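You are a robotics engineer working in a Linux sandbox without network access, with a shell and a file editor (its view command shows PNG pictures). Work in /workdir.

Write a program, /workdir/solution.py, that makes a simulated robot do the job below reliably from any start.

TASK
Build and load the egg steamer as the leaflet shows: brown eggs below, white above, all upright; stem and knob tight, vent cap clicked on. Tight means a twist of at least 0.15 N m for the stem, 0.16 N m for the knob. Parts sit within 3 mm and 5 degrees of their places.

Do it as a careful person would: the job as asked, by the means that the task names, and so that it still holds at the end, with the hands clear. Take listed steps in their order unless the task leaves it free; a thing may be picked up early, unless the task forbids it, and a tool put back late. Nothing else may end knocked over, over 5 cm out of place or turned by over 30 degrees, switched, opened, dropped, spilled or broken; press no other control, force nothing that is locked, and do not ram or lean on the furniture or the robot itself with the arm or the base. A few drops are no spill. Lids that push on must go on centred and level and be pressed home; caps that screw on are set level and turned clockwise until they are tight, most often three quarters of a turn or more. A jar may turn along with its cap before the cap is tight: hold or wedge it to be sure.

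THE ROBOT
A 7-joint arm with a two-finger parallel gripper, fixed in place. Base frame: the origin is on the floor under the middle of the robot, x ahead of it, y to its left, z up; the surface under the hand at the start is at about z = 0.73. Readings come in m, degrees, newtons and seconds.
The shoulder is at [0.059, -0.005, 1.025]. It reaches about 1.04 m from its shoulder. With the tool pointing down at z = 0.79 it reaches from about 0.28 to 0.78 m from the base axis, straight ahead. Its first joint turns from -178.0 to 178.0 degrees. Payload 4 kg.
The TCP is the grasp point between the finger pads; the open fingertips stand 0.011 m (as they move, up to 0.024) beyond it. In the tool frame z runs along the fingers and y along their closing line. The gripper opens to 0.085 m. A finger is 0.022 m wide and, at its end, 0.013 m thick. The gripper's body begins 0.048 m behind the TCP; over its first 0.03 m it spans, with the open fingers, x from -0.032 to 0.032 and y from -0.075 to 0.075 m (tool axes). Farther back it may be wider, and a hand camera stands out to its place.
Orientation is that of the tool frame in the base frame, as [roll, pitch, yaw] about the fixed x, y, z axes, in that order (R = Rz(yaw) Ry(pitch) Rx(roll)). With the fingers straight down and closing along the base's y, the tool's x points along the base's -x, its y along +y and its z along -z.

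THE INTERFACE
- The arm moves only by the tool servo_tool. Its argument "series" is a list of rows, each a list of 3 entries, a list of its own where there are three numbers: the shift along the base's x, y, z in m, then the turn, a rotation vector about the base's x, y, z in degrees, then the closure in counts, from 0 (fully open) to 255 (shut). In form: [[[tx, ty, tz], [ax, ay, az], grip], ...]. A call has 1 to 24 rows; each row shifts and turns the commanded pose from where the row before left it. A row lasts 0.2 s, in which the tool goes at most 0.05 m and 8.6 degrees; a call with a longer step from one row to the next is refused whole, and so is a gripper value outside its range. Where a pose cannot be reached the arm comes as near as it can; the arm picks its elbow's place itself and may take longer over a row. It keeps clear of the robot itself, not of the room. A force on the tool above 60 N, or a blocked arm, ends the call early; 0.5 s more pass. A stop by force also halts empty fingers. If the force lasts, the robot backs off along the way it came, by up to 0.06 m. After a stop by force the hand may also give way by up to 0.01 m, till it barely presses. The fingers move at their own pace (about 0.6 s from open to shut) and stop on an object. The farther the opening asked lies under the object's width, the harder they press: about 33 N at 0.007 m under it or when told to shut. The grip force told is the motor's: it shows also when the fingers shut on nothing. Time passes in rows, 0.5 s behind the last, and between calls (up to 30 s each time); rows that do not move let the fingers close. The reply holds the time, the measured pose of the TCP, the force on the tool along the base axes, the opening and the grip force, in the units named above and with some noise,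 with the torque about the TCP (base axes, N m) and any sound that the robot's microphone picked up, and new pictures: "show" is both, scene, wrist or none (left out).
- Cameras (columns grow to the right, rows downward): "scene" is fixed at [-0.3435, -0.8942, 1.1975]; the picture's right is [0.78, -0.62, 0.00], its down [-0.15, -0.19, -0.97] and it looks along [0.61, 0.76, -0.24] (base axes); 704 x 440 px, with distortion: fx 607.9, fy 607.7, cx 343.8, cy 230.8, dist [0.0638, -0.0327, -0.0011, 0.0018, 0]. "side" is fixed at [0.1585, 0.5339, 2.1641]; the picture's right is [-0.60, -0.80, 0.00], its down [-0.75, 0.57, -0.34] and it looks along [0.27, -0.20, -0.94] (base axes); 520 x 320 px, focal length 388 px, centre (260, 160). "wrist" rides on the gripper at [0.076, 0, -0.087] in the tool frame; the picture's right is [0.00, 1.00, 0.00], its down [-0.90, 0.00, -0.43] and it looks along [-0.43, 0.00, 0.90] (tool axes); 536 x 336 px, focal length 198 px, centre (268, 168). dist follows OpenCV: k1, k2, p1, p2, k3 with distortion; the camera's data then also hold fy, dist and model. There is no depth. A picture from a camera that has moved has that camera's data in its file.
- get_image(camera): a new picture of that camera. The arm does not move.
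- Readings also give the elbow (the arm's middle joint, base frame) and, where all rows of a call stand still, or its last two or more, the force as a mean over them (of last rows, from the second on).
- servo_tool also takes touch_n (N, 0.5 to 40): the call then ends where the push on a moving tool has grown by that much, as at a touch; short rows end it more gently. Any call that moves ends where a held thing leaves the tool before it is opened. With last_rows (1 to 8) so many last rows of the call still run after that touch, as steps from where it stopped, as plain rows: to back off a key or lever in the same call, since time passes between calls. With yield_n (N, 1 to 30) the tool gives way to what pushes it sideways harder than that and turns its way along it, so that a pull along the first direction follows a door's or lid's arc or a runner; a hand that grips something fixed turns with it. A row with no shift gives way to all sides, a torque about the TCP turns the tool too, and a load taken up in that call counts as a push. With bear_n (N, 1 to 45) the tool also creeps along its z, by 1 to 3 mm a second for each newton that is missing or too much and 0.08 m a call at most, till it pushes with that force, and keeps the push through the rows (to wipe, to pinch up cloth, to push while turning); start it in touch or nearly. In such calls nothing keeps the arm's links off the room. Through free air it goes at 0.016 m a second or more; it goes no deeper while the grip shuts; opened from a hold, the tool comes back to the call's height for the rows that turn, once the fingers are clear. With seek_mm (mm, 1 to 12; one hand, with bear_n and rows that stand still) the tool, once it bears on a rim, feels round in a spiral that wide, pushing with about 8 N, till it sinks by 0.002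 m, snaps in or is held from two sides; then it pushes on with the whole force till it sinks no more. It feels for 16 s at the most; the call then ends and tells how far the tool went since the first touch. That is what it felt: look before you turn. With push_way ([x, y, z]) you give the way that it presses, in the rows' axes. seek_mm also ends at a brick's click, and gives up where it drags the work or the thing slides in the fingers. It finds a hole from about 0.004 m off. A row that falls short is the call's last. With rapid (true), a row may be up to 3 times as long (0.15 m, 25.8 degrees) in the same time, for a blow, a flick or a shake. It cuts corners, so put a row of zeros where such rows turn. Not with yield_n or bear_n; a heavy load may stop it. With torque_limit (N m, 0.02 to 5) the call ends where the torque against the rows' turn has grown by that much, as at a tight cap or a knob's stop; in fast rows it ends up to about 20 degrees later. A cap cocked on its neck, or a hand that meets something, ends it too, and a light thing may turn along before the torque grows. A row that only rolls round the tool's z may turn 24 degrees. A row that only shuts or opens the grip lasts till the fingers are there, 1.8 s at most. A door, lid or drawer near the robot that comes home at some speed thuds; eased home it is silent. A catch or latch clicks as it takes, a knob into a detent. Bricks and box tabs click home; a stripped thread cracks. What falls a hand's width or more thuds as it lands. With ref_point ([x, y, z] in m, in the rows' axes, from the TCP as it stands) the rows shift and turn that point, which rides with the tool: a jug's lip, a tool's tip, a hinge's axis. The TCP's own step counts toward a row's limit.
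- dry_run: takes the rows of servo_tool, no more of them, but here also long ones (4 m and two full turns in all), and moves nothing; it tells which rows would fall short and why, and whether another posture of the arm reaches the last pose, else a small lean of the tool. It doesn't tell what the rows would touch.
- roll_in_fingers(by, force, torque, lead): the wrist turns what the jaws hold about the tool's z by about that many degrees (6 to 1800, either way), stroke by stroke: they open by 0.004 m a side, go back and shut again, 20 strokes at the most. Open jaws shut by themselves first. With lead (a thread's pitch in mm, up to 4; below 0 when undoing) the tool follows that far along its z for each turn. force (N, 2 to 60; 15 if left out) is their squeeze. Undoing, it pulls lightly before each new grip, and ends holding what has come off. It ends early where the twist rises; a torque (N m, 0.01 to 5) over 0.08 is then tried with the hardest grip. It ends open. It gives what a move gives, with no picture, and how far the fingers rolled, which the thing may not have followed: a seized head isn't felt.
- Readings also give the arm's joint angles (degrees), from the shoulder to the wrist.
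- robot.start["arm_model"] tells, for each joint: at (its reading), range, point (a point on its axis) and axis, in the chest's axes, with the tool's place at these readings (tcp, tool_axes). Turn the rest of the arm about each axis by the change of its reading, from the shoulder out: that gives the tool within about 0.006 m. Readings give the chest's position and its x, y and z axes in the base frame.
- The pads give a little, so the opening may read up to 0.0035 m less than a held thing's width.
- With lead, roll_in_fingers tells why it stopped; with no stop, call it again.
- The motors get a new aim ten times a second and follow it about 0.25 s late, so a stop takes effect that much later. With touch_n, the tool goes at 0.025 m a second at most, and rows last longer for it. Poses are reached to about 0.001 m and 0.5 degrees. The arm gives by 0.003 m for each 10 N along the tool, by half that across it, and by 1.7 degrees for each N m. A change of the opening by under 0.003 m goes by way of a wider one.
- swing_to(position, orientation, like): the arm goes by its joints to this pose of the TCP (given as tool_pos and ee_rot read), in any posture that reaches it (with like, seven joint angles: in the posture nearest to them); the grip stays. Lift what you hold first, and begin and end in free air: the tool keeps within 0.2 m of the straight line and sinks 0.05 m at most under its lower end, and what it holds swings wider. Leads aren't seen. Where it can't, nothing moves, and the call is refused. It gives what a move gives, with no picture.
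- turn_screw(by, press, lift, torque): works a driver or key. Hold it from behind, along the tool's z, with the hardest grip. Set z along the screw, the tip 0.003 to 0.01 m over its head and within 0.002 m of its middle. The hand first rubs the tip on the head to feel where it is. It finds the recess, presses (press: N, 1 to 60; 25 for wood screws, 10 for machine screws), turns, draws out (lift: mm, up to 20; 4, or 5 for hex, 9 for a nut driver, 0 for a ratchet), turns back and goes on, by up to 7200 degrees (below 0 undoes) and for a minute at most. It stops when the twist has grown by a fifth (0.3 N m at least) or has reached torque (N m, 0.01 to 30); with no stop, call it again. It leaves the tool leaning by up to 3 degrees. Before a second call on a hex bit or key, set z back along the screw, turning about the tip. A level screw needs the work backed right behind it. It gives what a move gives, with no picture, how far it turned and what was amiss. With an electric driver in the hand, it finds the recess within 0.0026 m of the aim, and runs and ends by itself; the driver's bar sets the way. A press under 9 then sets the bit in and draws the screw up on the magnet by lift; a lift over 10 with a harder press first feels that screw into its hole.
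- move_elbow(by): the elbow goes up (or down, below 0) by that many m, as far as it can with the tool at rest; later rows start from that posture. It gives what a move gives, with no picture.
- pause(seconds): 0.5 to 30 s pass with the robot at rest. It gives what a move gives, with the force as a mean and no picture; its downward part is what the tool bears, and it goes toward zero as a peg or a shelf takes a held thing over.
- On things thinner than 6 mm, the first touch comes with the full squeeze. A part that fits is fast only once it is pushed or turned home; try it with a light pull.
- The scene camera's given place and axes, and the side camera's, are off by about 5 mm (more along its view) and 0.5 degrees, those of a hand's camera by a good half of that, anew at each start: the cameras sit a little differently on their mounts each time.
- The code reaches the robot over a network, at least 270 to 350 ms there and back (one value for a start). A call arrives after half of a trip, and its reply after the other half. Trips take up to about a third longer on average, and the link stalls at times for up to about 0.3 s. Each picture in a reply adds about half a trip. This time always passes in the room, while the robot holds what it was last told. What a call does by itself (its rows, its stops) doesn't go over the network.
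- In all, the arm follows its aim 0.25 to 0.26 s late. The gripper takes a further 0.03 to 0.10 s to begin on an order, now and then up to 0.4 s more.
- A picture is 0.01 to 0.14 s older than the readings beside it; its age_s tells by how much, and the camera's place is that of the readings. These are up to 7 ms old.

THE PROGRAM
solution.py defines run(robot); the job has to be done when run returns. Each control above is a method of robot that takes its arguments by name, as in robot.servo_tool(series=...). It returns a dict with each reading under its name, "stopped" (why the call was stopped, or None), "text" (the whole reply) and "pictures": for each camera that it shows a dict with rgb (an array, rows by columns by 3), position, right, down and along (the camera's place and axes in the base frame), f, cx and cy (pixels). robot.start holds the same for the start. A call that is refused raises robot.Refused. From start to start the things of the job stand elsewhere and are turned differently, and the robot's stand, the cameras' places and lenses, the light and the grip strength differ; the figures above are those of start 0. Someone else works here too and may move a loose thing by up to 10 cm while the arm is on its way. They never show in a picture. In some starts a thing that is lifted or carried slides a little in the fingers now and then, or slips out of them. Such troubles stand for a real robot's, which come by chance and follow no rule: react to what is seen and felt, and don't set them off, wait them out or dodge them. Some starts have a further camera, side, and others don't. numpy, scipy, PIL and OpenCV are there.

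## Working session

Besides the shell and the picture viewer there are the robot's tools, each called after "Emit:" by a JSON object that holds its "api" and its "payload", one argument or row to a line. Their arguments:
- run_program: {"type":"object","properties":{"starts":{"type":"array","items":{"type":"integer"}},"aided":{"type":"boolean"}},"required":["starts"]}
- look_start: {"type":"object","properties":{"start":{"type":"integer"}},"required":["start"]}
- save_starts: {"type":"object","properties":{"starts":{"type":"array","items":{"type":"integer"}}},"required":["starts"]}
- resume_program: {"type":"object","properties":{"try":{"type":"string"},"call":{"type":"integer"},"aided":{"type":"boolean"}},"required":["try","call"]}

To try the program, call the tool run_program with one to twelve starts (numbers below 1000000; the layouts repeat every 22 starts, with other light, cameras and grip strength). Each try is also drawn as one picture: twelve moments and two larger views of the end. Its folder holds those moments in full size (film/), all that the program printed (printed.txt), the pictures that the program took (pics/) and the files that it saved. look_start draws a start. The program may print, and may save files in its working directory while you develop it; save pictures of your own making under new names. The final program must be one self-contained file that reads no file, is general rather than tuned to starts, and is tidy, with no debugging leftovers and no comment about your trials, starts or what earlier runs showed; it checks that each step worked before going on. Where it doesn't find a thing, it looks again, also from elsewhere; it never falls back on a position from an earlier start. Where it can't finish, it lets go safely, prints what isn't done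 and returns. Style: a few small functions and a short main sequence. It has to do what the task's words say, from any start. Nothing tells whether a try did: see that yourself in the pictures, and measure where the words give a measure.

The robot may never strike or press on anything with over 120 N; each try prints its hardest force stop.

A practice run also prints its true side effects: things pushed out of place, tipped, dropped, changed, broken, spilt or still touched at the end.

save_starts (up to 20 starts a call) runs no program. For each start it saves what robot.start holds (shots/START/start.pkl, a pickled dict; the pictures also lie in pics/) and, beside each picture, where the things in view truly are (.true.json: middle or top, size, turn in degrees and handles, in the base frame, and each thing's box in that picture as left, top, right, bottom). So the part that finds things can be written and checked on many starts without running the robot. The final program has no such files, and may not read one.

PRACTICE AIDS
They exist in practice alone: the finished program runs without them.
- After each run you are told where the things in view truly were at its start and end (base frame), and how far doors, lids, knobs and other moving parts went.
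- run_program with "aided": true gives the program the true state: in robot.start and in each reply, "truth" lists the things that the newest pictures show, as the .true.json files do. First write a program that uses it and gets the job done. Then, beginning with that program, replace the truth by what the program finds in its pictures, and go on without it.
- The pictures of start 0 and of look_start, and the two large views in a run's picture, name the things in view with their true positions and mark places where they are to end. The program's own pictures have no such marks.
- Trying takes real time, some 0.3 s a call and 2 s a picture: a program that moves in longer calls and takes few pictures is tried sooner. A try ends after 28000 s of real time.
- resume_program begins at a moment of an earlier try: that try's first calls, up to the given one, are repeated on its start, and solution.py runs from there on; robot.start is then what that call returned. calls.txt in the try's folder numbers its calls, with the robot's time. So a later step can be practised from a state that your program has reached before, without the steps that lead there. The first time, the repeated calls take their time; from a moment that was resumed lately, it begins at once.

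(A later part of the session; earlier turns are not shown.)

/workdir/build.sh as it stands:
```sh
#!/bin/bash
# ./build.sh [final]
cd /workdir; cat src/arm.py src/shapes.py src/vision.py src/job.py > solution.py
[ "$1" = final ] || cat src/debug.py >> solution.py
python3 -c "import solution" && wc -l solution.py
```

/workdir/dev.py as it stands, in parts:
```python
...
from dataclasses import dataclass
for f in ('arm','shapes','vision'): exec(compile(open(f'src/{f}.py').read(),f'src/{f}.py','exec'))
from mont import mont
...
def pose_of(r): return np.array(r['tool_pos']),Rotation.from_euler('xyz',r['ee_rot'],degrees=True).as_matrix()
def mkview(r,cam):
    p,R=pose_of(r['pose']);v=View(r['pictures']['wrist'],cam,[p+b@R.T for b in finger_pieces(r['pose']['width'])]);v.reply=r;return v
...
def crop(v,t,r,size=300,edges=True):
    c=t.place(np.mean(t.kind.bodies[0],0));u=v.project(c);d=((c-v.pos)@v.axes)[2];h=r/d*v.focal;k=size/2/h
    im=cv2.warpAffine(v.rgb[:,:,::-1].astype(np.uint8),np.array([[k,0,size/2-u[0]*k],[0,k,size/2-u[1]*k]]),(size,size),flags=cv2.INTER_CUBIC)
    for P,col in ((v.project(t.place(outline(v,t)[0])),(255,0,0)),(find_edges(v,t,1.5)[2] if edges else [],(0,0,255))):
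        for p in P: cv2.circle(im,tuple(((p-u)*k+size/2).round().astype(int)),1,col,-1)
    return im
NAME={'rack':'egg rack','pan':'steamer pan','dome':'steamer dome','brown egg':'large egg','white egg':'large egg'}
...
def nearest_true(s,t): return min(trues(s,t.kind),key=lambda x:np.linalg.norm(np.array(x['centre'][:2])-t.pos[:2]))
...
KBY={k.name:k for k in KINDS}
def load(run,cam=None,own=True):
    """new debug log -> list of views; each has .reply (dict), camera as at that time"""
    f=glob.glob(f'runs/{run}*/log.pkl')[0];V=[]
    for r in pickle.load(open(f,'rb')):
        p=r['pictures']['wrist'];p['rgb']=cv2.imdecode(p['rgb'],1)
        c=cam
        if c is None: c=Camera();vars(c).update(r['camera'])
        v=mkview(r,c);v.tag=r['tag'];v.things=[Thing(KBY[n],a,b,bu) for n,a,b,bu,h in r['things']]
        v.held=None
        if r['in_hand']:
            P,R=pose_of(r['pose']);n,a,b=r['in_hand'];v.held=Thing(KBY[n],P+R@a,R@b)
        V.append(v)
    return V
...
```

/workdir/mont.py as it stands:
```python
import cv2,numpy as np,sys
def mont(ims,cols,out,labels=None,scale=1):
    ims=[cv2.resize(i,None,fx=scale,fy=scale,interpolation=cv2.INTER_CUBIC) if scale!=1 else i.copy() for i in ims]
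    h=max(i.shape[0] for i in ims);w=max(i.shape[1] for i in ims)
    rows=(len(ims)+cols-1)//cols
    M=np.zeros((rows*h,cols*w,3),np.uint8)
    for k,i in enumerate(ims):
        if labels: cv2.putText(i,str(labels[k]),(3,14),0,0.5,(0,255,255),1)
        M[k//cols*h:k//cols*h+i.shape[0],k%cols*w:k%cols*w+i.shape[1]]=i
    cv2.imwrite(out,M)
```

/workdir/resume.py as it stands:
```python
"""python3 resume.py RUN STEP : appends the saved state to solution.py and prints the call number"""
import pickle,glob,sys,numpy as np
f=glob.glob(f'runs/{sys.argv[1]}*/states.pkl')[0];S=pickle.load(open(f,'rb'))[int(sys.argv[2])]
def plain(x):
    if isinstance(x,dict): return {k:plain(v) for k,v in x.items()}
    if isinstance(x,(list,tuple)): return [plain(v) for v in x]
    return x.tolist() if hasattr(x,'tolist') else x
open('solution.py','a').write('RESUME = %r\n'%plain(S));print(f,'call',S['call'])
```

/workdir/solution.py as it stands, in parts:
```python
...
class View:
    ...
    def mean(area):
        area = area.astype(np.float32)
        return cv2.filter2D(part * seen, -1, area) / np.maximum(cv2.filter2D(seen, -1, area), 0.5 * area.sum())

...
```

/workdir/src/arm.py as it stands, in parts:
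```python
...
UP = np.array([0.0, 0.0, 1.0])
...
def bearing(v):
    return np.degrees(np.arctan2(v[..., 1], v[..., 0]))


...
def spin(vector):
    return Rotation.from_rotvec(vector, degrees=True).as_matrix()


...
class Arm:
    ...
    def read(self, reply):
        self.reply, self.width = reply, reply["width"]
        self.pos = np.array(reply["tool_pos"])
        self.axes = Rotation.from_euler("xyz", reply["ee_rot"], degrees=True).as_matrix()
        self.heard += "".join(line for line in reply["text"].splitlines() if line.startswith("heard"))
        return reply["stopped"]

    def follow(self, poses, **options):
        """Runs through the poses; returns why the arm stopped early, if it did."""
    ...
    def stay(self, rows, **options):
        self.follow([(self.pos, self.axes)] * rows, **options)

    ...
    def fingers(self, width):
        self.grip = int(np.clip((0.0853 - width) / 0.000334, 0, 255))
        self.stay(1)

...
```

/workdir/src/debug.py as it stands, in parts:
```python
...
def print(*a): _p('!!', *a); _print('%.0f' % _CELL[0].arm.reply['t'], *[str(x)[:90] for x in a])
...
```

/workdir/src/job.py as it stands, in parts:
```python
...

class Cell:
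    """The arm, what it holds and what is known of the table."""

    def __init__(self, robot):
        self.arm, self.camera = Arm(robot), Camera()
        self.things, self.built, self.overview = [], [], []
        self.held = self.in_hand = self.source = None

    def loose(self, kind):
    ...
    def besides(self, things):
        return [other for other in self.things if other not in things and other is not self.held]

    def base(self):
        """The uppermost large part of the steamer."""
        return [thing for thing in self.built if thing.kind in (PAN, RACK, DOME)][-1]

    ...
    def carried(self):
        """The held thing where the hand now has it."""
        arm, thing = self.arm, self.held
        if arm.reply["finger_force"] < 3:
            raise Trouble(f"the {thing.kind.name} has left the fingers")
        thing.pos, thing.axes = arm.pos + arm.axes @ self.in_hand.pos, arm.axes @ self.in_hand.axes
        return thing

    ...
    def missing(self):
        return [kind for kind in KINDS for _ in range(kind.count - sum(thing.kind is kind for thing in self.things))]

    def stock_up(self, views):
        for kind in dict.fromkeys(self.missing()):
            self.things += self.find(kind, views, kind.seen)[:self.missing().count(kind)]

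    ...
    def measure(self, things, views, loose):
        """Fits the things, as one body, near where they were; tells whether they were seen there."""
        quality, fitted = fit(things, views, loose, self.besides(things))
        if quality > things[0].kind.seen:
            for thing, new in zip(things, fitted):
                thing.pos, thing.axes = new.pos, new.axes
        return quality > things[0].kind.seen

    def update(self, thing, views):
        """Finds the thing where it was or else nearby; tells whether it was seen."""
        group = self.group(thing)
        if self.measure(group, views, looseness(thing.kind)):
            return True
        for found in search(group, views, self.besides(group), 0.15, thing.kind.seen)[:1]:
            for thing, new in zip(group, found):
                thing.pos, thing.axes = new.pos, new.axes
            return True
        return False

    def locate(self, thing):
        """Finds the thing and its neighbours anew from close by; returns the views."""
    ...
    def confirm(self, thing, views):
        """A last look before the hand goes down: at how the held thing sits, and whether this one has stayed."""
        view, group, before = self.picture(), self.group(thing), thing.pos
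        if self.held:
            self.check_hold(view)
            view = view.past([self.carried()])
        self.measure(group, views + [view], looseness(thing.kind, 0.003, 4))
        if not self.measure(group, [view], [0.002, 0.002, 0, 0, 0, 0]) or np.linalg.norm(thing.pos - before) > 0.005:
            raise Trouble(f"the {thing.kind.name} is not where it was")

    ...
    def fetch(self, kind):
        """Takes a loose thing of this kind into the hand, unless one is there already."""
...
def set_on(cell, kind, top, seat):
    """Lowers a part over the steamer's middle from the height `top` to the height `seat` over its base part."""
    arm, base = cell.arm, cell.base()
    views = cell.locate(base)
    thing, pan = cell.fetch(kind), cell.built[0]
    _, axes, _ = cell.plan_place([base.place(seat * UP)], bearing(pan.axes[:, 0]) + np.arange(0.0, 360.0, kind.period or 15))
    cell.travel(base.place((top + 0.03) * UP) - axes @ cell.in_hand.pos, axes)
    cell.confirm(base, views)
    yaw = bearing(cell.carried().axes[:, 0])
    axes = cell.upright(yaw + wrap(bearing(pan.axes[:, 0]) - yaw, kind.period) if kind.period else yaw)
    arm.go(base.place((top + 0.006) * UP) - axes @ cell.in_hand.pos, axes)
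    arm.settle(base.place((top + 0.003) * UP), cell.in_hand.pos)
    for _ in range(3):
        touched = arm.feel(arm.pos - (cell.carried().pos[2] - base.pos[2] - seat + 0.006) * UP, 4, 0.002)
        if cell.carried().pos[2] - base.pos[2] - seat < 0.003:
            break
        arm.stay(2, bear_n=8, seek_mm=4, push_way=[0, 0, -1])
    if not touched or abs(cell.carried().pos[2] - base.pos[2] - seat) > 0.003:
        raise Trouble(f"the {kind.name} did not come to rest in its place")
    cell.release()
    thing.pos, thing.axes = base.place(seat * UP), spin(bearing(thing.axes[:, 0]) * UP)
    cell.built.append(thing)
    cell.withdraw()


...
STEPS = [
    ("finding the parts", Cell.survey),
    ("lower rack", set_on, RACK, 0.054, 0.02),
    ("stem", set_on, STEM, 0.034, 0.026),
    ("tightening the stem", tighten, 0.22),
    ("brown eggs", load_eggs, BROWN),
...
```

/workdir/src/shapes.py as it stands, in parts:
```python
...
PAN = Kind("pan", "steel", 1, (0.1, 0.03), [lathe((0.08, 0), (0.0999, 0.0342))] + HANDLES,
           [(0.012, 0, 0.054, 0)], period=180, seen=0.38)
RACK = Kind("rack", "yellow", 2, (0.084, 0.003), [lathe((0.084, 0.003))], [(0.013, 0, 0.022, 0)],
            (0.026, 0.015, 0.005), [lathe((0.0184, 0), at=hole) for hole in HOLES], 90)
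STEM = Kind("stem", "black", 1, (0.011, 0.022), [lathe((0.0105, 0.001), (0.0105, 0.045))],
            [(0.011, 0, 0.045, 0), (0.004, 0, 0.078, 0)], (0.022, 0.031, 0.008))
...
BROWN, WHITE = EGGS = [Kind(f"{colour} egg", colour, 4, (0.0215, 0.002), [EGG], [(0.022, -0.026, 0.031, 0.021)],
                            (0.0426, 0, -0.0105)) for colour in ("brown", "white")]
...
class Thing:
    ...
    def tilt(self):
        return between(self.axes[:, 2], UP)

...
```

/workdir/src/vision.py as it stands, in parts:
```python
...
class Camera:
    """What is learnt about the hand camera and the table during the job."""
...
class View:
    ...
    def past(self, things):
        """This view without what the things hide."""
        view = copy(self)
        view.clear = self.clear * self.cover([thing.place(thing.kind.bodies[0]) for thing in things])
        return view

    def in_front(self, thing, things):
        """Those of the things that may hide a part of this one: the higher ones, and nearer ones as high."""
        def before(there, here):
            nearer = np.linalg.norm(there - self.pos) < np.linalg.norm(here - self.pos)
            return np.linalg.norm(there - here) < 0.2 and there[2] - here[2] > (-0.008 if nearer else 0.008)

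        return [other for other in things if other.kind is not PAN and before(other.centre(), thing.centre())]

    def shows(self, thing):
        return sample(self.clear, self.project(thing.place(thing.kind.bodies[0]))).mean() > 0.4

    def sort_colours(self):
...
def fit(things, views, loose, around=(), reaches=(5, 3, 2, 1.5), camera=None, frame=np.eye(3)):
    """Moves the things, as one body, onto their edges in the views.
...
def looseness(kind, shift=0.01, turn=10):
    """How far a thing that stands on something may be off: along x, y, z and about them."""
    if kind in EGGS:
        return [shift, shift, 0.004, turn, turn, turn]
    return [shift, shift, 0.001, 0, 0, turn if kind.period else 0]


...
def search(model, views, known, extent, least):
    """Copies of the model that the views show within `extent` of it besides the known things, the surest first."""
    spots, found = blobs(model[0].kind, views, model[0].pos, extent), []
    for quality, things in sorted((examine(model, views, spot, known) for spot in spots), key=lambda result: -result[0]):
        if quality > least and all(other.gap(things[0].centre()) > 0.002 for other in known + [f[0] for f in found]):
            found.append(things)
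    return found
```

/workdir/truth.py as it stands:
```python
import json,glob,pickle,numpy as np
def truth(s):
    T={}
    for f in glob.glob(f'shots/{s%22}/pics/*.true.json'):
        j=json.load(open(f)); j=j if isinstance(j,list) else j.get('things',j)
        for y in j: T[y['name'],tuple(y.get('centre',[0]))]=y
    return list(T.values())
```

```bash
cd /workdir && cp -r src src_v2 && python3 - <<'EOF'
s=open('dev.py').read()
s=s.replace("('arm','shapes','vision')","('arm','shapes','vision','job')")
i=s.index('def load(run')
s=s[:i]+'''def load(run,cam=None,only=None):
    """debug log -> list of views; each has .reply (dict), .things, .built, .held as at that time"""
    f=glob.glob(f'runs/{run}*/log.pkl')[0];V=[]
    for i,r in enumerate(pickle.load(open(f,'rb'))):
        if only is not None and i not in only: V.append(None);continue
        p=r['pictures']['wrist'];p['rgb']=cv2.imdecode(p['rgb'],1)
        c=cam
        if c is None: c=Camera();vars(c).update(r['camera'])
        v=mkview(r,c);v.tag=r['tag'];v.things=[Thing(KBY[t[0]],t[1],t[2]) for t in r['things']]
        v.built=[v.things[i] for i in r['built']] if 'built' in r else [t for t,u in zip(v.things,r['things']) if u[3]]
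        v.held=None
        if r['in_hand']:
            P,R=pose_of(r['pose']);n,a,b=r['in_hand'];v.held=Thing(KBY[n],P+R@a,R@b)
            del v.things[r['held'] if 'held' in r else [u[4] for u in r['things']].index(True)]
        V.append(v)
    return V
def bgr(v): return v.rgb[:,:,::-1].astype(np.uint8)
def desc(t): return '%s %s tilt %.1f@%.0f yaw %.1f' % (t.kind.name, t.pos.round(4), t.tilt(), bearing(t.axes[:, 2]), bearing(t.axes[:, 0]))
def true_of(v,t):
    T=[u for u in v.reply['truth'] or [] if u['name']==NAME.get(t.kind.name,t.kind.name)]
    return min(T,key=lambda u:np.linalg.norm(np.array(u['centre'])-t.pos)) if T else None
def fake_cell(cam,things=(),built=()):
    c=Cell.__new__(Cell);c.camera=cam;c.things=list(things);c.built=list(built);c.overview=[];c.held=None;return c
'''
open('dev.py','w').write(s)
EOF
cat > t10.py <<'EOF'
from dev import *
V=load('018',only=range(62));cam=V[20].camera
for v in V[:16]: v.camera=cam;v.sort_colours()
c=fake_cell(cam);t0=time.time();c.stock_up(V[:11]);print(c.missing() and [k.name for k in c.missing()],time.time()-t0);c.stock_up(V[11:16])
for t in c.things: print(desc(t),nearest_true(22,t)['centre'])
print('confirm pan under rack');v=V[21];pan=[t for t in v.things if t.kind is PAN];q,r=fit(pan,[v.past([v.held])],[.002,.002,0,0,0,0]);print(q,desc(r[0]))
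for ii,hi in (([28,29,30,31],31),([48,49,50,51],51),([57],57),([61],61),([47],47),([43],43)):
    v=V[hi];G=sorted(v.built,key=lambda t:-t.pos[2]*(t.kind is RACK))
    for t in G:
        if t.kind is PAN and hi>31: t.axes=spin(80*UP)
        if t.kind is STEM: t.pos[2]=.772
    vs=[V[i].past([V[i].held] if V[i].held else []) for i in ii]
    t0=time.time();q,r=fit(G,vs,looseness(RACK));print(ii,len(G),round(q,2),desc(r[0]),round(time.time()-t0,2))
    if len(ii)>1:
        for t in r:
            q,(u,)=fit([t],vs,looseness(t.kind,.003),r);T=true_of(v,u);print('    ',round(q,2),desc(u),T and (T['centre'],T['yaw'],T['tilt']))
EOF
python3 t10.py
```

```text
['white egg'] 12.6594820022583
rack [0.7239 0.2365 0.7307] tilt 0.0@0 yaw 88.4 [0.723, 0.237, 0.741]
rack [0.705  0.4838 0.7305] tilt 0.0@0 yaw 82.8 [0.704, 0.484, 0.741]
pan [0.5144 0.0858 0.73  ] tilt 0.0@0 yaw 88.7 [0.513, 0.086, 0.757]
dome [ 0.6941 -0.1972  0.7303] tilt 0.0@0 yaw 0.0 [0.693, -0.197, 0.81]
stem [ 0.4478 -0.1083  0.7305] tilt 0.0@0 yaw 0.0 [0.446, -0.108, 0.769]
knob [0.6528 0.0375 0.7306] tilt 0.0@0 yaw 0.0 [0.652, 0.037, 0.74]
vent cap [ 0.5282 -0.1766  0.7306] tilt 0.0@0 yaw 0.0 [0.527, -0.177, 0.737]
brown egg [0.4719 0.2752 0.764 ] tilt 2.0@0 yaw 1.8 [0.471, 0.275, 0.765]
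brown egg [0.472  0.4012 0.7636] tilt 2.5@-46 yaw -0.6 [0.471, 0.401, 0.765]
brown egg [0.4716 0.4642 0.7638] tilt 4.7@-64 yaw 0.6 [0.471, 0.464, 0.765]
brown egg [0.472  0.3383 0.7634] tilt 2.6@17 yaw 0.3 [0.471, 0.338, 0.765]
white egg [0.5358 0.2754 0.7633] tilt 0.1@-158 yaw 3.0 [0.535, 0.275, 0.765]
white egg [0.5358 0.4012 0.7639] tilt 1.6@-124 yaw 2.8 [0.535, 0.401, 0.765]
white egg [0.4097 0.4954 0.7562] tilt 3.6@-54 yaw -0.6 [0.409, 0.496, 0.758]
white egg [0.4938 0.5214 0.7563] tilt 3.3@-115 yaw 0.1 [0.493, 0.522, 0.758]
confirm pan under rack
0.7360822624062386 pan [0.5137 0.0853 0.7301] tilt 0.0@0 yaw 88.5
[28, 29, 30, 31] 3 0.66 rack [0.513  0.0854 0.7503] tilt 0.4@-146 yaw 171.0 0.28
     0.83 rack [0.5132 0.0853 0.7501] tilt 0.4@-146 yaw 171.3 ([0.512, 0.085, 0.761], -9.0, 0)
     0.59 pan [0.5134 0.0852 0.7298] tilt 0.0@0 yaw 80.5 ([0.513, 0.085, 0.757], -100.0, 0)
     0.74 stem [0.5134 0.0852 0.7718] tilt 0.0@0 yaw -7.7 ([0.513, 0.085, 0.811], 16.0, 0)
[48, 49, 50, 51] 7 0.6 rack [0.513  0.0849 0.7504] tilt 0.4@-146 yaw 171.2 0.56
     0.9 rack [0.5132 0.0852 0.7503] tilt 0.4@-145 yaw 171.4 ([0.512, 0.085, 0.761], -9.0, 0)
     0.57 pan [0.5134 0.0852 0.7299] tilt 0.0@0 yaw 80.5 ([0.513, 0.085, 0.757], -100.0, 0)
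     0.7 stem [0.5134 0.0853 0.772 ] tilt 0.0@0 yaw 0.2 ([0.513, 0.085, 0.811], 16.0, 0)
     0.67 brown egg [0.5566 0.1171 0.7667] tilt 0.4@58 yaw 3.0 ([0.556, 0.117, 0.768], -93.0, 0)
     0.67 brown egg [0.4808 0.1286 0.7669] tilt 1.7@20 yaw 78.3 ([0.48, 0.129, 0.768], -13.0, 1)
     0.74 brown egg [0.4692 0.0531 0.7665] tilt 1.3@-97 yaw -72.8 ([0.469, 0.053, 0.768], -166.0, 1)
     0.69 brown egg [0.5447 0.0417 0.7669] tilt 3.9@58 yaw -132.1 ([0.544, 0.042, 0.768], 132.0, 1)
[57] 7 0.0 rack [0.5132 0.0852 0.7502] tilt 0.4@-146 yaw 171.2 0.13
[61] 8 0.62 rack [0.5137 0.0856 0.8172] tilt 0.1@94 yaw -0.7 0.17
[47] 6 0.48 rack [0.513  0.0849 0.7505] tilt 0.4@-145 yaw 171.5 0.14
[43] 5 0.48 rack [0.5123 0.0846 0.7503] tilt 0.4@-145 yaw 171.8 0.11
```

```bash
cd /workdir && cat > t11.py <<'EOF'
from dev import *
V=load('018',only=range(43,52));v=V[51];G=v.built
eggs=[t for t in G if t.kind is BROWN];ims=[]
for t in G:
    if t.kind is STEM: t.pos[2]=.772
for e in eggs:
    q,(u,)=fit([e],V[48:52],looseness(BROWN,.003),G)
    for w in V[48:52]: ims.append(crop(w.past(w.in_front(u,G)),u,.04,330))
mont(ims[:12],4,'v/a.png')
EOF
python3 t11.py
```

```text
(no output)
```

View /workdir/v/a.png

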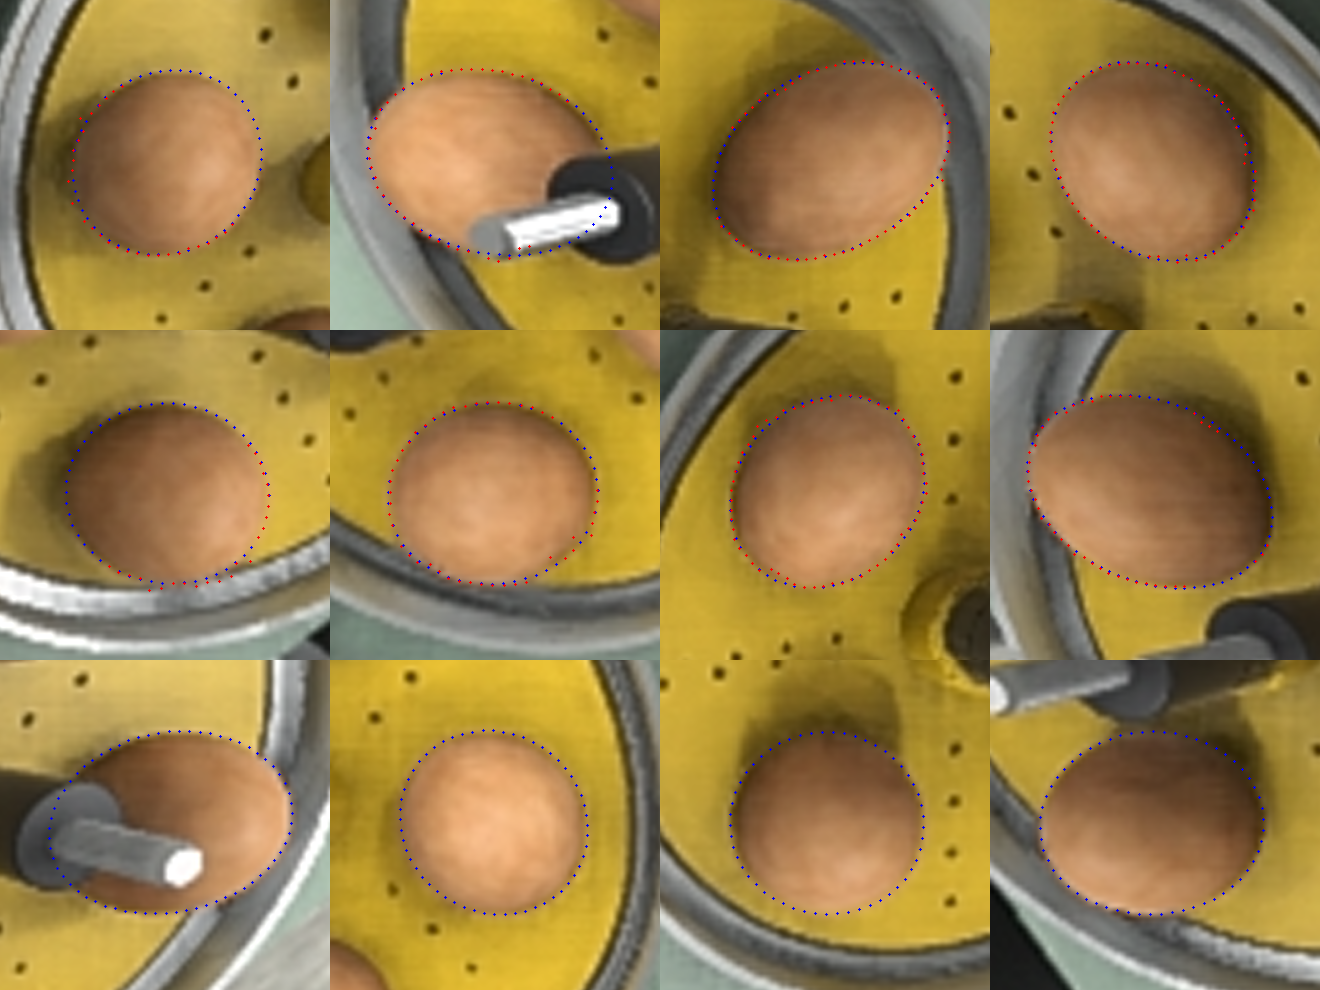

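```bash
cd /workdir && python3 - <<'EOF'
s=open('src/job.py').read()
s=s.replace('''        if quality > things[0].kind.seen:
            for thing, new in zip(things, fitted):
                thing.pos, thing.axes = new.pos, new.axes
        return quality > things[0].kind.seen
''','''        return quality > min(thing.kind.seen for thing in things) and adopt(things, fitted)
''')
s=s.replace('''        for found in search(group, views, self.besides(group), 0.15, thing.kind.seen)[:1]:
            for thing, new in zip(group, found):
                thing.pos, thing.axes = new.pos, new.axes
            return True
        return False
''','''        found = search(group, views, self.besides(group), 0.15, min(part.kind.seen for part in group))
        return bool(found) and adopt(group, found[0])
''')
s=s.replace('''class Cell:''','''def adopt(things, measured):
    for thing, new in zip(things, measured):
        thing.pos, thing.axes = new.pos, new.axes
    return True


class Cell:''')
s=s.replace('''            view = view.past([self.carried()])
        self.measure(group''','''            view = view.past([self.carried()])
            if self.held.kind is RACK and not view.shows(thing):
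                return
        self.measure(group''')
s=s.replace('''    arm, base = cell.arm, cell.base()
    views = cell.locate(base)
    thing, pan = cell.fetch(kind), cell.built[0]
''','''    arm, thing, base, pan = cell.arm, cell.fetch(kind), cell.base(), cell.built[0]
    views = cell.locate(base)
''')
open('src/job.py','w').write(s)
EOF
./build.sh
```

```text
1035 solution.py
```

Emit:
{"api": "run_program", "payload": {
  "starts": [22],
  "aided": true
}}

```text
start 22: the program ran to its end; ended at 902 s after 385 calls; force stops 0; side effects: none; picture: runs/019_start22/film.png
truly, at the start (base frame, m): steamer pan middle [0.513, 0.086, 0.757], turned -91.0 degrees; egg rack middle [0.704, 0.484, 0.741], turned 83.0 degrees; egg rack middle [0.723, 0.237, 0.741], turned -92.0 degrees; large egg middle [0.471, 0.464, 0.765], turned -90.0 degrees; large egg middle [0.471, 0.401, 0.765], turned -90.0 degrees; large egg middle [0.471, 0.338, 0.765], turned -90.0 degrees; large egg middle [0.471, 0.275, 0.765], turned -90.0 degrees; large egg middle [0.493, 0.522, 0.758], turned -179.0 degrees; large egg middle [0.535, 0.401, 0.765], turned -90.0 degrees; large egg middle [0.409, 0.496, 0.758], turned 82.0 degrees; large egg middle [0.535, 0.275, 0.765], turned -90.0 degrees; steamer dome middle [0.693, -0.197, 0.81], turned -113.0 degrees; stem middle [0.446, -0.108, 0.769], turned -54.0 degrees; knob middle [0.652, 0.037, 0.74], turned -69.0 degrees; vent cap middle [0.527, -0.177, 0.737], turned 175.0 degrees; egg holder middle [0.503, 0.37, 0.74], turned -90.0 degrees
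truly, at the end (base frame, m): steamer pan middle [0.511, 0.084, 0.757], turned -131.0 degrees; egg rack middle [0.704, 0.484, 0.741], turned 83.0 degrees; egg rack middle [0.511, 0.084, 0.761], turned 138.0 degrees; large egg middle [0.471, 0.464, 0.765], turned -90.0 degrees; large egg middle [0.471, 0.401, 0.765], turned -90.0 degrees; large egg middle [0.471, 0.338, 0.765], turned -90.0 degrees; large egg middle [0.471, 0.275, 0.765], turned -90.0 degrees; large egg middle [0.493, 0.522, 0.758], turned -179.0 degrees; large egg middle [0.535, 0.401, 0.765], turned -90.0 degrees; large egg middle [0.409, 0.496, 0.758], turned 82.0 degrees; large egg middle [0.535, 0.275, 0.765], turned -90.0 degrees; steamer dome middle [0.693, -0.197, 0.81], turned -113.0 degrees; stem middle [0.511, 0.084, 0.811], turned -19.0 degrees; knob middle [0.652, 0.037, 0.74], turned -69.0 degrees; vent cap middle [0.527, -0.177, 0.737], turned 175.0 degrees; egg holder middle [0.503, 0.37, 0.74], turned -90.0 degrees
448 the stem did not get tight; trying again
606 the stem did not get tight; trying again
752 the stem did not get tight; trying again
899 the stem did not get tight; giving up
902 Not done: tightening the stem, brown eggs, upper rack, knob, tightening the knob, white eggs, dome, 
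wall 1266
```

```bash
cd /workdir && grep -n '=== step' runs/019_start22/trace.txt; awk '/step 3/{f=1} f' runs/019_start22/trace.txt | sed 's/ q \[[^]]*\]//' | cut -c1-230 | sed -n 14,52p
```

```text
1:   0.0 === step 0 finding the parts after call 0
50: 106.0 === step 1 lower rack after call 46
99: 177.8 === step 2 stem after call 82
149: 239.8 === step 3 tightening the stem after call 117
 255.7    pic 30 reach
 255.7   fit confirm 3v 3t q 0.67 stem [0.5143 0.0846 0.7758] tilt 0.0@0 yaw 86.3 TRUE [0.513, 0.085, 0.815] yaw 32.0 tilt 0
 255.7   fit confirm 1v 3t q 0.67 stem [0.5143 0.0845 0.7758] tilt 0.0@0 yaw 86.3 TRUE [0.513, 0.085, 0.815] yaw 32.0 tilt 0
 255.7      #128 st 15 {'touch_n': 5} [0.5127, 0.0837, 0.8203] F [-0.6, 1.4, 0.5] Mz 0.0 w 0.0384 0.0 
 260.5      #129 st 1  [0.5143, 0.0842, 0.8156] F [-0.2, -0.2, -0.4] Mz 0.02 w 0.0384 0.0 
 261.5      #130 roll_in_fingers 0 {'by': 720, 'force': 15, 'torque': 0.08, 'lead': 1} [0.5132, 0.0847, 0.8139] F [-0.1, -0.6, -0.4] Mz 0.03 w 0.0323 0.1 ['mean force: [0.01, -0.24, -0.1]', 'fingers rolled: 720.0', 'strokes: 5']
 309.9      #131 roll_in_fingers 0 {'by': 720, 'force': 15, 'torque': 0.08, 'lead': 1} [0.5133, 0.0844, 0.8124] F [-0.1, 0.0, 0.2] Mz 0.0 w 0.0323 0.1 ['mean force: [0.07, -0.03, 0.13]', 'fingers rolled: 352.0', 'strokes: 4', 'sto
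 348.0      #132 st 1  [0.5133, 0.0843, 0.8125] F [0.3, 0.6, 0.3] Mz 0.0 w 0.0219 34.6 ['mean force: [-0.16, -0.2, 0.03]']
 349.3      #133 st 3 {'bear_n': 6} [0.5133, 0.0843, 0.8124] F [-1.3, -0.8, 5.5] Mz 0.0 w 0.0219 34.6 ['mean force: [-1.55, -0.28, 5.67]']
 350.8      #134 st 24 {'torque_limit': 0.22} [0.5133, 0.0843, 0.8124] F [-0.7, 0.6, 0.6] Mz -0.13 w 0.0219 34.9 ['stopped in row 12: the torque grew by the amount asked']
 356.5      #135 st 1  [0.5133, 0.0843, 0.8124] F [-1.1, 1.1, 1.7] Mz -0.01 w 0.0219 34.7 ['mean force: [0.06, 0.24, 0.21]']
 357.6      #136 st 1  [0.5133, 0.0843, 0.8124] F [-0.5, -0.3, -0.1] Mz -0.12 w 0.0219 34.3 ['mean force: [-0.06, 0.21, 0.42]']
 358.7      #137 st 1  [0.5133, 0.0843, 0.8124] F [0.4, 0.6, 0.7] Mz 0.04 w 0.0219 35.0 ['mean force: [0.02, -0.1, 0.38]']
 359.8      #138 st 1  [0.5133, 0.0844, 0.8124] F [-0.5, -0.1, 0.7] Mz -0.1 w 0.0219 34.0 ['mean force: [0.24, -0.01, 0.11]']
 360.8      #139 st 1  [0.5133, 0.0843, 0.8124] F [0.1, 0.4, 1.2] Mz -0.01 w 0.0385 0.0 ['mean force: [0.08, 0.43, -0.02]']
 362.1      #140 roll_in_fingers 0 {'by': 720, 'force': 15, 'torque': 0.08, 'lead': 1} [0.5135, 0.0843, 0.8126] F [0.2, 0.6, -0.2] Mz 0.01 w 0.0324 0.0 ['mean force: [-0.12, -0.22, 0.04]', 'fingers rolled: 0.0', 'strokes: 2', 'sto
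 373.2      #141 st 1  [0.5135, 0.0843, 0.8127] F [0.0, 0.3, -0.7] Mz -0.01 w 0.0221 34.4 ['mean force: [0.13, 0.14, 0.24]']
 374.5      #142 st 3 {'bear_n': 6} [0.5135, 0.0843, 0.8127] F [-1.5, -0.6, 6.8] Mz 0.1 w 0.0221 34.6 ['mean force: [-1.59, -0.19, 6.35]']
 376.1      #143 st 24 {'torque_limit': 0.22} [0.5135, 0.0843, 0.8126] F [0.6, -0.4, -0.2] Mz -0.01 w 0.0221 33.9 ['stopped in row 4: the torque grew by the amount asked']
 378.2      #144 st 1  [0.5135, 0.0843, 0.8126] F [-0.9, 0.6, 1.6] Mz 0.02 w 0.0221 34.7 ['mean force: [-0.18, 0.05, 0.52]']
 379.3      #145 st 1  [0.5135, 0.0844, 0.8126] F [1.3, 0.3, -0.2] Mz -0.07 w 0.0221 34.1 ['mean force: [0.26, 0.28, 0.51]']
 380.4      #146 st 1  [0.5136, 0.0843, 0.8126] F [-0.6, 1.3, 0.8] Mz 0.1 w 0.0221 34.9 ['mean force: [-0.07, 0.53, 0.37]']
 381.6      #147 st 1  [0.5136, 0.0844, 0.8126] F [0.9, 0.3, -0.8] Mz 0.06 w 0.0221 34.7 ['mean force: [0.12, 0.79, 0.47]']
 382.7      #148 st 1  [0.5136, 0.0843, 0.8126] F [0.4, -0.2, 0.5] Mz 0.03 w 0.0382 0.0 ['mean force: [0.02, 0.12, -0.26]']
 384.0      #149 roll_in_fingers 0 {'by': 720, 'force': 15, 'torque': 0.08, 'lead': 1} [0.514, 0.085, 0.8132] F [0.2, 0.5, 0.3] Mz -0.02 w 0.0325 0.1 ['mean force: [-0.32, -0.19, -0.11]', 'fingers rolled: 1.0', 'strokes: 2', 'stop
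 395.2      #150 st 1  [0.5141, 0.0849, 0.8133] F [0.7, -0.2, 0.2] Mz -0.02 w 0.022 34.9 ['mean force: [0.44, -0.15, -0.14]']
 396.5      #151 st 3 {'bear_n': 6} [0.5141, 0.0849, 0.8133] F [-2.5, -0.6, 7.4] Mz 0.08 w 0.022 34.9 ['mean force: [-1.52, -0.25, 6.29]']
 398.0      #152 st 24 {'torque_limit': 0.22} [0.5141, 0.0849, 0.8133] F [1.1, -0.1, 0.5] Mz 0.06 w 0.022 34.7 ['stopped in row 4: the torque grew by the amount asked']
 400.5      #153 st 1  [0.5141, 0.0849, 0.8133] F [0.9, -1.3, 0.2] Mz -0.07 w 0.022 34.7 ['mean force: [0.15, 0.35, 0.94]']
 401.5      #154 st 1  [0.5141, 0.0849, 0.8133] F [-0.1, 0.1, 1.0] Mz 0.03 w 0.022 35.3 ['mean force: [0.07, 0.31, 0.58]']
 402.6      #155 st 1  [0.5141, 0.0849, 0.8133] F [0.8, -0.6, -0.1] Mz -0.01 w 0.022 34.8 ['mean force: [-0.13, 0.19, 0.28]']
 403.7      #156 st 1  [0.5141, 0.0849, 0.8133] F [0.5, -0.7, 0.2] Mz 0.04 w 0.022 34.7 ['mean force: [-0.47, 0.1, 0.43]']
 404.9      #157 st 1  [0.5141, 0.0849, 0.8133] F [-0.2, -0.6, 0.2] Mz -0.02 w 0.0386 0.2 ['mean force: [-0.08, -0.11, 0.03]']
 406.2      #158 roll_in_fingers 0 {'by': 720, 'force': 15, 'torque': 0.08, 'lead': 1} [0.5138, 0.0849, 0.8134] F [0.4, 0.0, -0.1] Mz 0.0 w 0.0324 0.0 ['mean force: [-0.06, -0.09, -0.08]', 'fingers rolled: 0.0', 'strokes: 2', 'sto
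 416.9      #159 st 1  [0.5138, 0.0849, 0.8135] F [0.0, 0.6, -0.6] Mz 0.02 w 0.022 34.9 ['mean force: [0.32, -0.03, 0.19]']
 418.2      #160 st 3 {'bear_n': 6} [0.5138, 0.0849, 0.8135] F [-0.2, -1.2, 5.3] Mz -0.11 w 0.022 34.3 ['mean force: [-1.28, -0.31, 5.5]']
 419.7      #161 st 24 {'torque_limit': 0.22} [0.5138, 0.0849, 0.8135] F [0.3, 0.6, -0.2] Mz 0.03 w 0.022 34.4 ['stopped in row 4: the torque grew by the amount asked']
 421.6      #162 st 1  [0.5138, 0.0849, 0.8135] F [-0.3, 0.0, 1.1] Mz -0.1 w 0.022 34.6 ['mean force: [0.25, 0.02, 0.67]']
 422.6      #163 st 1  [0.5138, 0.0849, 0.8135] F [-1.1, 0.0, 2.0] Mz -0.01 w 0.022 34.4 ['mean force: [0.32, -0.11, 0.48]']
```

```bash
cd /workdir && cat src/arm.py > solution.py && cat >> solution.py <<'EOF'
def yaws(robot):
    T=robot.get_image(camera='wrist')['truth']
    return [(t['name'][:5],t['yaw']) for t in T if t['name'] in('stem','steamer pan') or t['name']=='egg rack' and t['centre'][2]>.75]
def run(robot):
    arm=Arm(robot);print(yaws(robot))
    arm.fingers(0.012);arm.stay(3,bear_n=10);print(yaws(robot))
    for i in range(9):
        arm.follow([(arm.pos,spin(-a*UP)@arm.axes) for a in (1,2,2)])
        M=[arm.reply['moment'][2]]+[arm.stay(1) or arm.reply['moment'][2] for _ in range(5)]
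        print(round(bearing(arm.axes[:,0]),1),M,round(np.mean(M),3),arm.reply['mean force'],yaws(robot),arm.heard)
EOF
```

```text
(no output)
```

Emit:
{"api": "resume_program", "payload": {
  "try": "019_start22",
  "call": 131,
  "aided": true
}}

```text
start 22: the program ran to its end; ended at 412 s after 67 calls; force stops 0; side effects: es stem is still touched; picture: runs/020_start22/film.png
truly, at the start (base frame, m): steamer pan middle [0.513, 0.086, 0.757], turned -91.0 degrees; egg rack middle [0.704, 0.484, 0.741], turned 83.0 degrees; egg rack middle [0.723, 0.237, 0.741], turned -92.0 degrees; large egg middle [0.471, 0.464, 0.765], turned -90.0 degrees; large egg middle [0.471, 0.401, 0.765], turned -90.0 degrees; large egg middle [0.471, 0.338, 0.765], turned -90.0 degrees; large egg middle [0.471, 0.275, 0.765], turned -90.0 degrees; large egg middle [0.493, 0.522, 0.758], turned -179.0 degrees; large egg middle [0.535, 0.401, 0.765], turned -90.0 degrees; large egg middle [0.409, 0.496, 0.758], turned 82.0 degrees; large egg middle [0.535, 0.275, 0.765], turned -90.0 degrees; steamer dome middle [0.693, -0.197, 0.81], turned -113.0 degrees; stem middle [0.446, -0.108, 0.769], turned -54.0 degrees; knob middle [0.652, 0.037, 0.74], turned -69.0 degrees; vent cap middle [0.527, -0.177, 0.737], turned 175.0 degrees; egg holder middle [0.503, 0.37, 0.74], turned -90.0 degrees
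truly, at the end (base frame, m): steamer pan middle [0.514, 0.085, 0.757], turned -92.0 degrees; egg rack middle [0.704, 0.484, 0.741], turned 83.0 degrees; egg rack middle [0.514, 0.085, 0.761], turned 175.0 degrees; large egg middle [0.471, 0.464, 0.765], turned -90.0 degrees; large egg middle [0.471, 0.401, 0.765], turned -90.0 degrees; large egg middle [0.471, 0.338, 0.765], turned -90.0 degrees; large egg middle [0.471, 0.275, 0.765], turned -90.0 degrees; large egg middle [0.493, 0.522, 0.758], turned -179.0 degrees; large egg middle [0.535, 0.401, 0.765], turned -90.0 degrees; large egg middle [0.409, 0.496, 0.758], turned 82.0 degrees; large egg middle [0.535, 0.275, 0.765], turned -90.0 degrees; steamer dome middle [0.693, -0.197, 0.81], turned -113.0 degrees; stem middle [0.514, 0.085, 0.811], turned 18.0 degrees; knob middle [0.652, 0.037, 0.74], turned -69.0 degrees; vent cap middle [0.527, -0.177, 0.737], turned 175.0 degrees; egg holder middle [0.503, 0.37, 0.74], turned -90.0 degrees
[('steam', -91.0), ('egg r', 176.0), ('stem', 32.0)]
[('steam', -91.0), ('egg r', 176.0), ('stem', 32.0)]
-111.2 [0.09, 0.06, 0.03, 0.04, 0.02, 0.02] 0.043 [-3.22, -0.55, 12.41] [('steam', -91.0), ('egg r', 176.0), ('stem', 30.0)] 
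-113.0 [0.09, 0.03, 0.01, 0.04, 0.0, 0.07] 0.04 [-3.16, -0.97, 12.55] [('steam', -91.0), ('egg r', 176.0), ('stem', 28.0)] 
-115.0 [0.1, 0.04, 0.07, 0.06, 0.02, 0.02] 0.052 [-3.47, -0.99, 12.27] [('steam', -91.0), ('egg r', 176.0), ('stem', 26.0)] 
-117.0 [0.15, 0.11, 0.01, 0.08, 0.05, 0.05] 0.075 [-3.47, -0.82, 12.11] [('steam', -91.0), ('egg r', 176.0), ('stem', 24.0)] 
-118.9 [0.16, 0.05, 0.02, 0.14, 0.04, 0.03] 0.073 [-3.31, -0.71, 12.11] [('steam', -91.0), ('egg r', 176.0), ('stem', 22.0)] 
-121.3 [0.19, 0.03, 0.08, 0.11, 0.12, -0.09] 0.073 [-3.46, -1.0, 11.91] [('steam', -91.0), ('egg r', 175.0), ('stem', 21.0)] 
-123.0 [0.15, 0.05, 0.07, -0.03, 0.14, 0.08] 0.077 [-1.48, -0.02, 11.14] [('steam', -91.0), ('egg r', 175.0), ('stem', 19.0)] 
-125.1 [0.26, 0.15, 0.07, 0.1, 0.06, 0.01] 0.108 [-1.9, 0.2, 10.75] [('steam', -92.0), ('egg r', 175.0), ('stem', 18.0)] 
-127.2 [0.26, 0.09, 0.07, 0.03, 0.04, 0.11] 0.1 [-1.09, -0.42, 8.98] [('steam', -92.0), ('egg r', 175.0), ('stem', 18.0)]
```

```bash
cd /workdir && awk '/step 1/{f=1} /#129/{exit} f' runs/019_start22/trace.txt | grep -v ' pic ' | sed 's/ q \[[^]]*\]//' | grep -v "#.* st [0-9]*  \[" | cut -c1-230; cat > t12.py <<'EOF'
import pickle,sys,glob
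L=pickle.load(open(glob.glob(f'runs/{sys.argv[1]}*/log.pkl')[0],'rb'));last=None
for i,r in enumerate(L):
    T=sorted([(t['name'][-5:],round(t['centre'][2],3),t['yaw']) for t in r['truth'] if t['name']=='steamer pan' or t['name'] in ('egg rack','stem','knob') and t['centre'][2]>.755+.02*(t['name']=='stem')])
    if T!=last and T: print(i,r['tag'],round(r['t']),T)
    last=T
EOF
python3 t12.py 019 | head -20
```

```text
 106.0 === step 1 lower rack after call 46
 106.0 > locate rack
 120.6   fit update 2v 1t q 0.95 rack [0.7239 0.2365 0.7303] tilt 0.0@0 yaw 88.4 TRUE [0.723, 0.237, 0.741] yaw -92.0 tilt 0
 120.6   grasp heading -20 tilt 10
 120.6 > reach rack
 128.8   fit confirm 3v 1t q 0.93 rack [0.7238 0.2363 0.7304] tilt 0.0@0 yaw 88.4 TRUE [0.723, 0.237, 0.741] yaw -92.0 tilt 0
 128.8   fit confirm 1v 1t q 0.95 rack [0.7237 0.2362 0.7304] tilt 0.0@0 yaw 88.4 TRUE [0.723, 0.237, 0.741] yaw -92.0 tilt 0
 128.8      #57 st 15 {'touch_n': 5} [0.7211, 0.2355, 0.7643] F [-0.1, -0.8, -0.6] Mz 0.0 w 0.0423 0.1 
 141.6 > locate pan
 154.0   fit update 2v 1t q 0.57 pan [0.5138 0.0859 0.7299] tilt 0.0@0 yaw 88.5 TRUE [0.513, 0.086, 0.757] yaw -91.0 tilt 0
 154.0   place heading -100 tilt 10 1.0 seat [0.5138 0.0859 0.7499]
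 163.7   held check_hold rack [0.5141 0.0857 0.8129] tilt 0.0@167 yaw -1.8
 163.7   fit check_hold 1v 1t q 0.83 rack [0.5147 0.0867 0.8129] tilt 0.1@149 yaw -4.5 TRUE [0.514, 0.087, 0.824] yaw 175.0 tilt 0
 170.0      #80 st 22 {'touch_n': 4} [0.5131, 0.0873, 0.781] F [-0.5, 0.1, 0.0] Mz 0.02 w 0.0255 39.5 ['stopped in row 22: TOUCH']
 175.2   held release rack [0.5138 0.0853 0.7505] tilt 0.1@152 yaw -1.4
 177.8 === step 2 stem after call 82
 177.8 > locate stem
 188.4   fit update 2v 1t q 0.82 stem [ 0.4472 -0.1087  0.7303] tilt 0.0@0 yaw 0.0 TRUE [0.446, -0.108, 0.769] yaw -54.0 tilt 0
 188.4   grasp heading 16 tilt 10
 188.4 > reach stem
 196.3   fit confirm 3v 1t q 0.82 stem [ 0.4473 -0.1087  0.7301] tilt 0.0@0 yaw 0.0 TRUE [0.446, -0.108, 0.769] yaw -54.0 tilt 0
 196.3   fit confirm 1v 1t q 0.82 stem [ 0.4474 -0.1088  0.7301] tilt 0.0@0 yaw 0.0 TRUE [0.446, -0.108, 0.769] yaw -54.0 tilt 0
 196.3      #93 st 15 {'touch_n': 5} [0.4495, -0.1093, 0.7726] F [-0.1, 0.2, 0.0] Mz 0.0 w 0.0378 0.0 
 206.9 > locate rack
 217.0   fit update 2v 2t q 0.69 rack [0.5141 0.0857 0.7499] tilt 0.0@0 yaw -3.9 TRUE [0.513, 0.086, 0.761] yaw 176.0 tilt 0
 217.0   place heading 75 tilt 10 1.0 seat [0.5141 0.0857 0.7759]
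 224.7   held check_hold stem [0.5158 0.0861 0.8141] tilt 0.2@-121 yaw 85.9
 224.7   fit check_hold 1v 1t q 0.74 stem [0.5161 0.0855 0.8147] tilt 0.5@-87 yaw 85.9 TRUE [0.515, 0.085, 0.853] yaw 32.0 tilt 0
 224.7   fit confirm 3v 2t q 0.70 rack [0.514  0.0856 0.75  ] tilt 0.0@0 yaw -4.0 TRUE [0.513, 0.086, 0.761] yaw 176.0 tilt 0
 224.7   fit confirm 1v 2t q 0.74 rack [0.5139 0.0855 0.75  ] tilt 0.0@0 yaw -4.0 TRUE [0.513, 0.086, 0.761] yaw 176.0 tilt 0
 231.0      #113 st 9 {'touch_n': 4} [0.5137, 0.0875, 0.8233] F [-0.5, 0.4, -0.2] Mz 0.0 w 0.022 36.9 ['stopped in row 5: TOUCH']
 232.8      #114 st 2 {'bear_n': 8, 'seek_mm': 4, 'push_way': [0, 0, -1]} [0.5136, 0.0874, 0.8166] F [-0.4, 2.3, 0.5] Mz 0.01 w 0.022 36.5 ['mean force: [-1.18, 1.42, 4.49]', 'the tool went since the first touch: [0.0, -0.0003, -0
 235.5      #115 st 4 {'touch_n': 4} [0.5136, 0.0874, 0.8166] F [-0.5, 1.1, -0.5] Mz -0.05 w 0.022 37.2 ['stopped in row 3: TOUCH']
 237.0   held release stem [0.5138 0.0854 0.7765] tilt 0.2@-5 yaw 86.1
 239.8 === step 3 tightening the stem after call 117
 239.8 > locate rack
 250.3   fit update 2v 3t q 0.67 rack [0.5143 0.0846 0.7499] tilt 0.0@0 yaw -3.8 TRUE [0.513, 0.085, 0.761] yaw 176.0 tilt 0
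 250.3 > reach stem
 255.7   fit confirm 3v 3t q 0.67 stem [0.5143 0.0846 0.7758] tilt 0.0@0 yaw 86.3 TRUE [0.513, 0.085, 0.815] yaw 32.0 tilt 0
 255.7   fit confirm 1v 3t q 0.67 stem [0.5143 0.0845 0.7758] tilt 0.0@0 yaw 86.3 TRUE [0.513, 0.085, 0.815] yaw 32.0 tilt 0
 255.7      #128 st 15 {'touch_n': 5} [0.5127, 0.0837, 0.8203] F [-0.6, 1.4, 0.5] Mz 0.0 w 0.0384 0.0 
0 survey 9 [('r pan', 0.757, -91.0)]
19 locate 147 [(' rack', 0.95, -84.0), ('r pan', 0.757, -91.0)]
20 locate 154 [(' rack', 0.951, -83.0), ('r pan', 0.757, -91.0)]
21 set_on 164 [(' rack', 0.824, 175.0), ('r pan', 0.757, -91.0)]
22 locate 184 [(' rack', 0.761, 176.0), ('r pan', 0.757, -91.0)]
25 locate 212 [(' rack', 0.761, 176.0), ('r pan', 0.757, -91.0), ('stem', 0.984, -44.0)]
27 set_on 225 [(' rack', 0.761, 176.0), ('r pan', 0.757, -91.0), ('stem', 0.853, 32.0)]
28 locate 246 [(' rack', 0.761, 176.0), ('r pan', 0.757, -91.0), ('stem', 0.815, 32.0)]
31 locate 461 [(' rack', 0.761, 162.0), ('r pan', 0.757, -105.0), ('stem', 0.811, 8.0)]
34 locate 612 [(' rack', 0.761, 154.0), ('r pan', 0.757, -114.0), ('stem', 0.811, -2.0)]
37 locate 759 [(' rack', 0.761, 145.0), ('r pan', 0.757, -123.0), ('stem', 0.811, -10.0)]
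```

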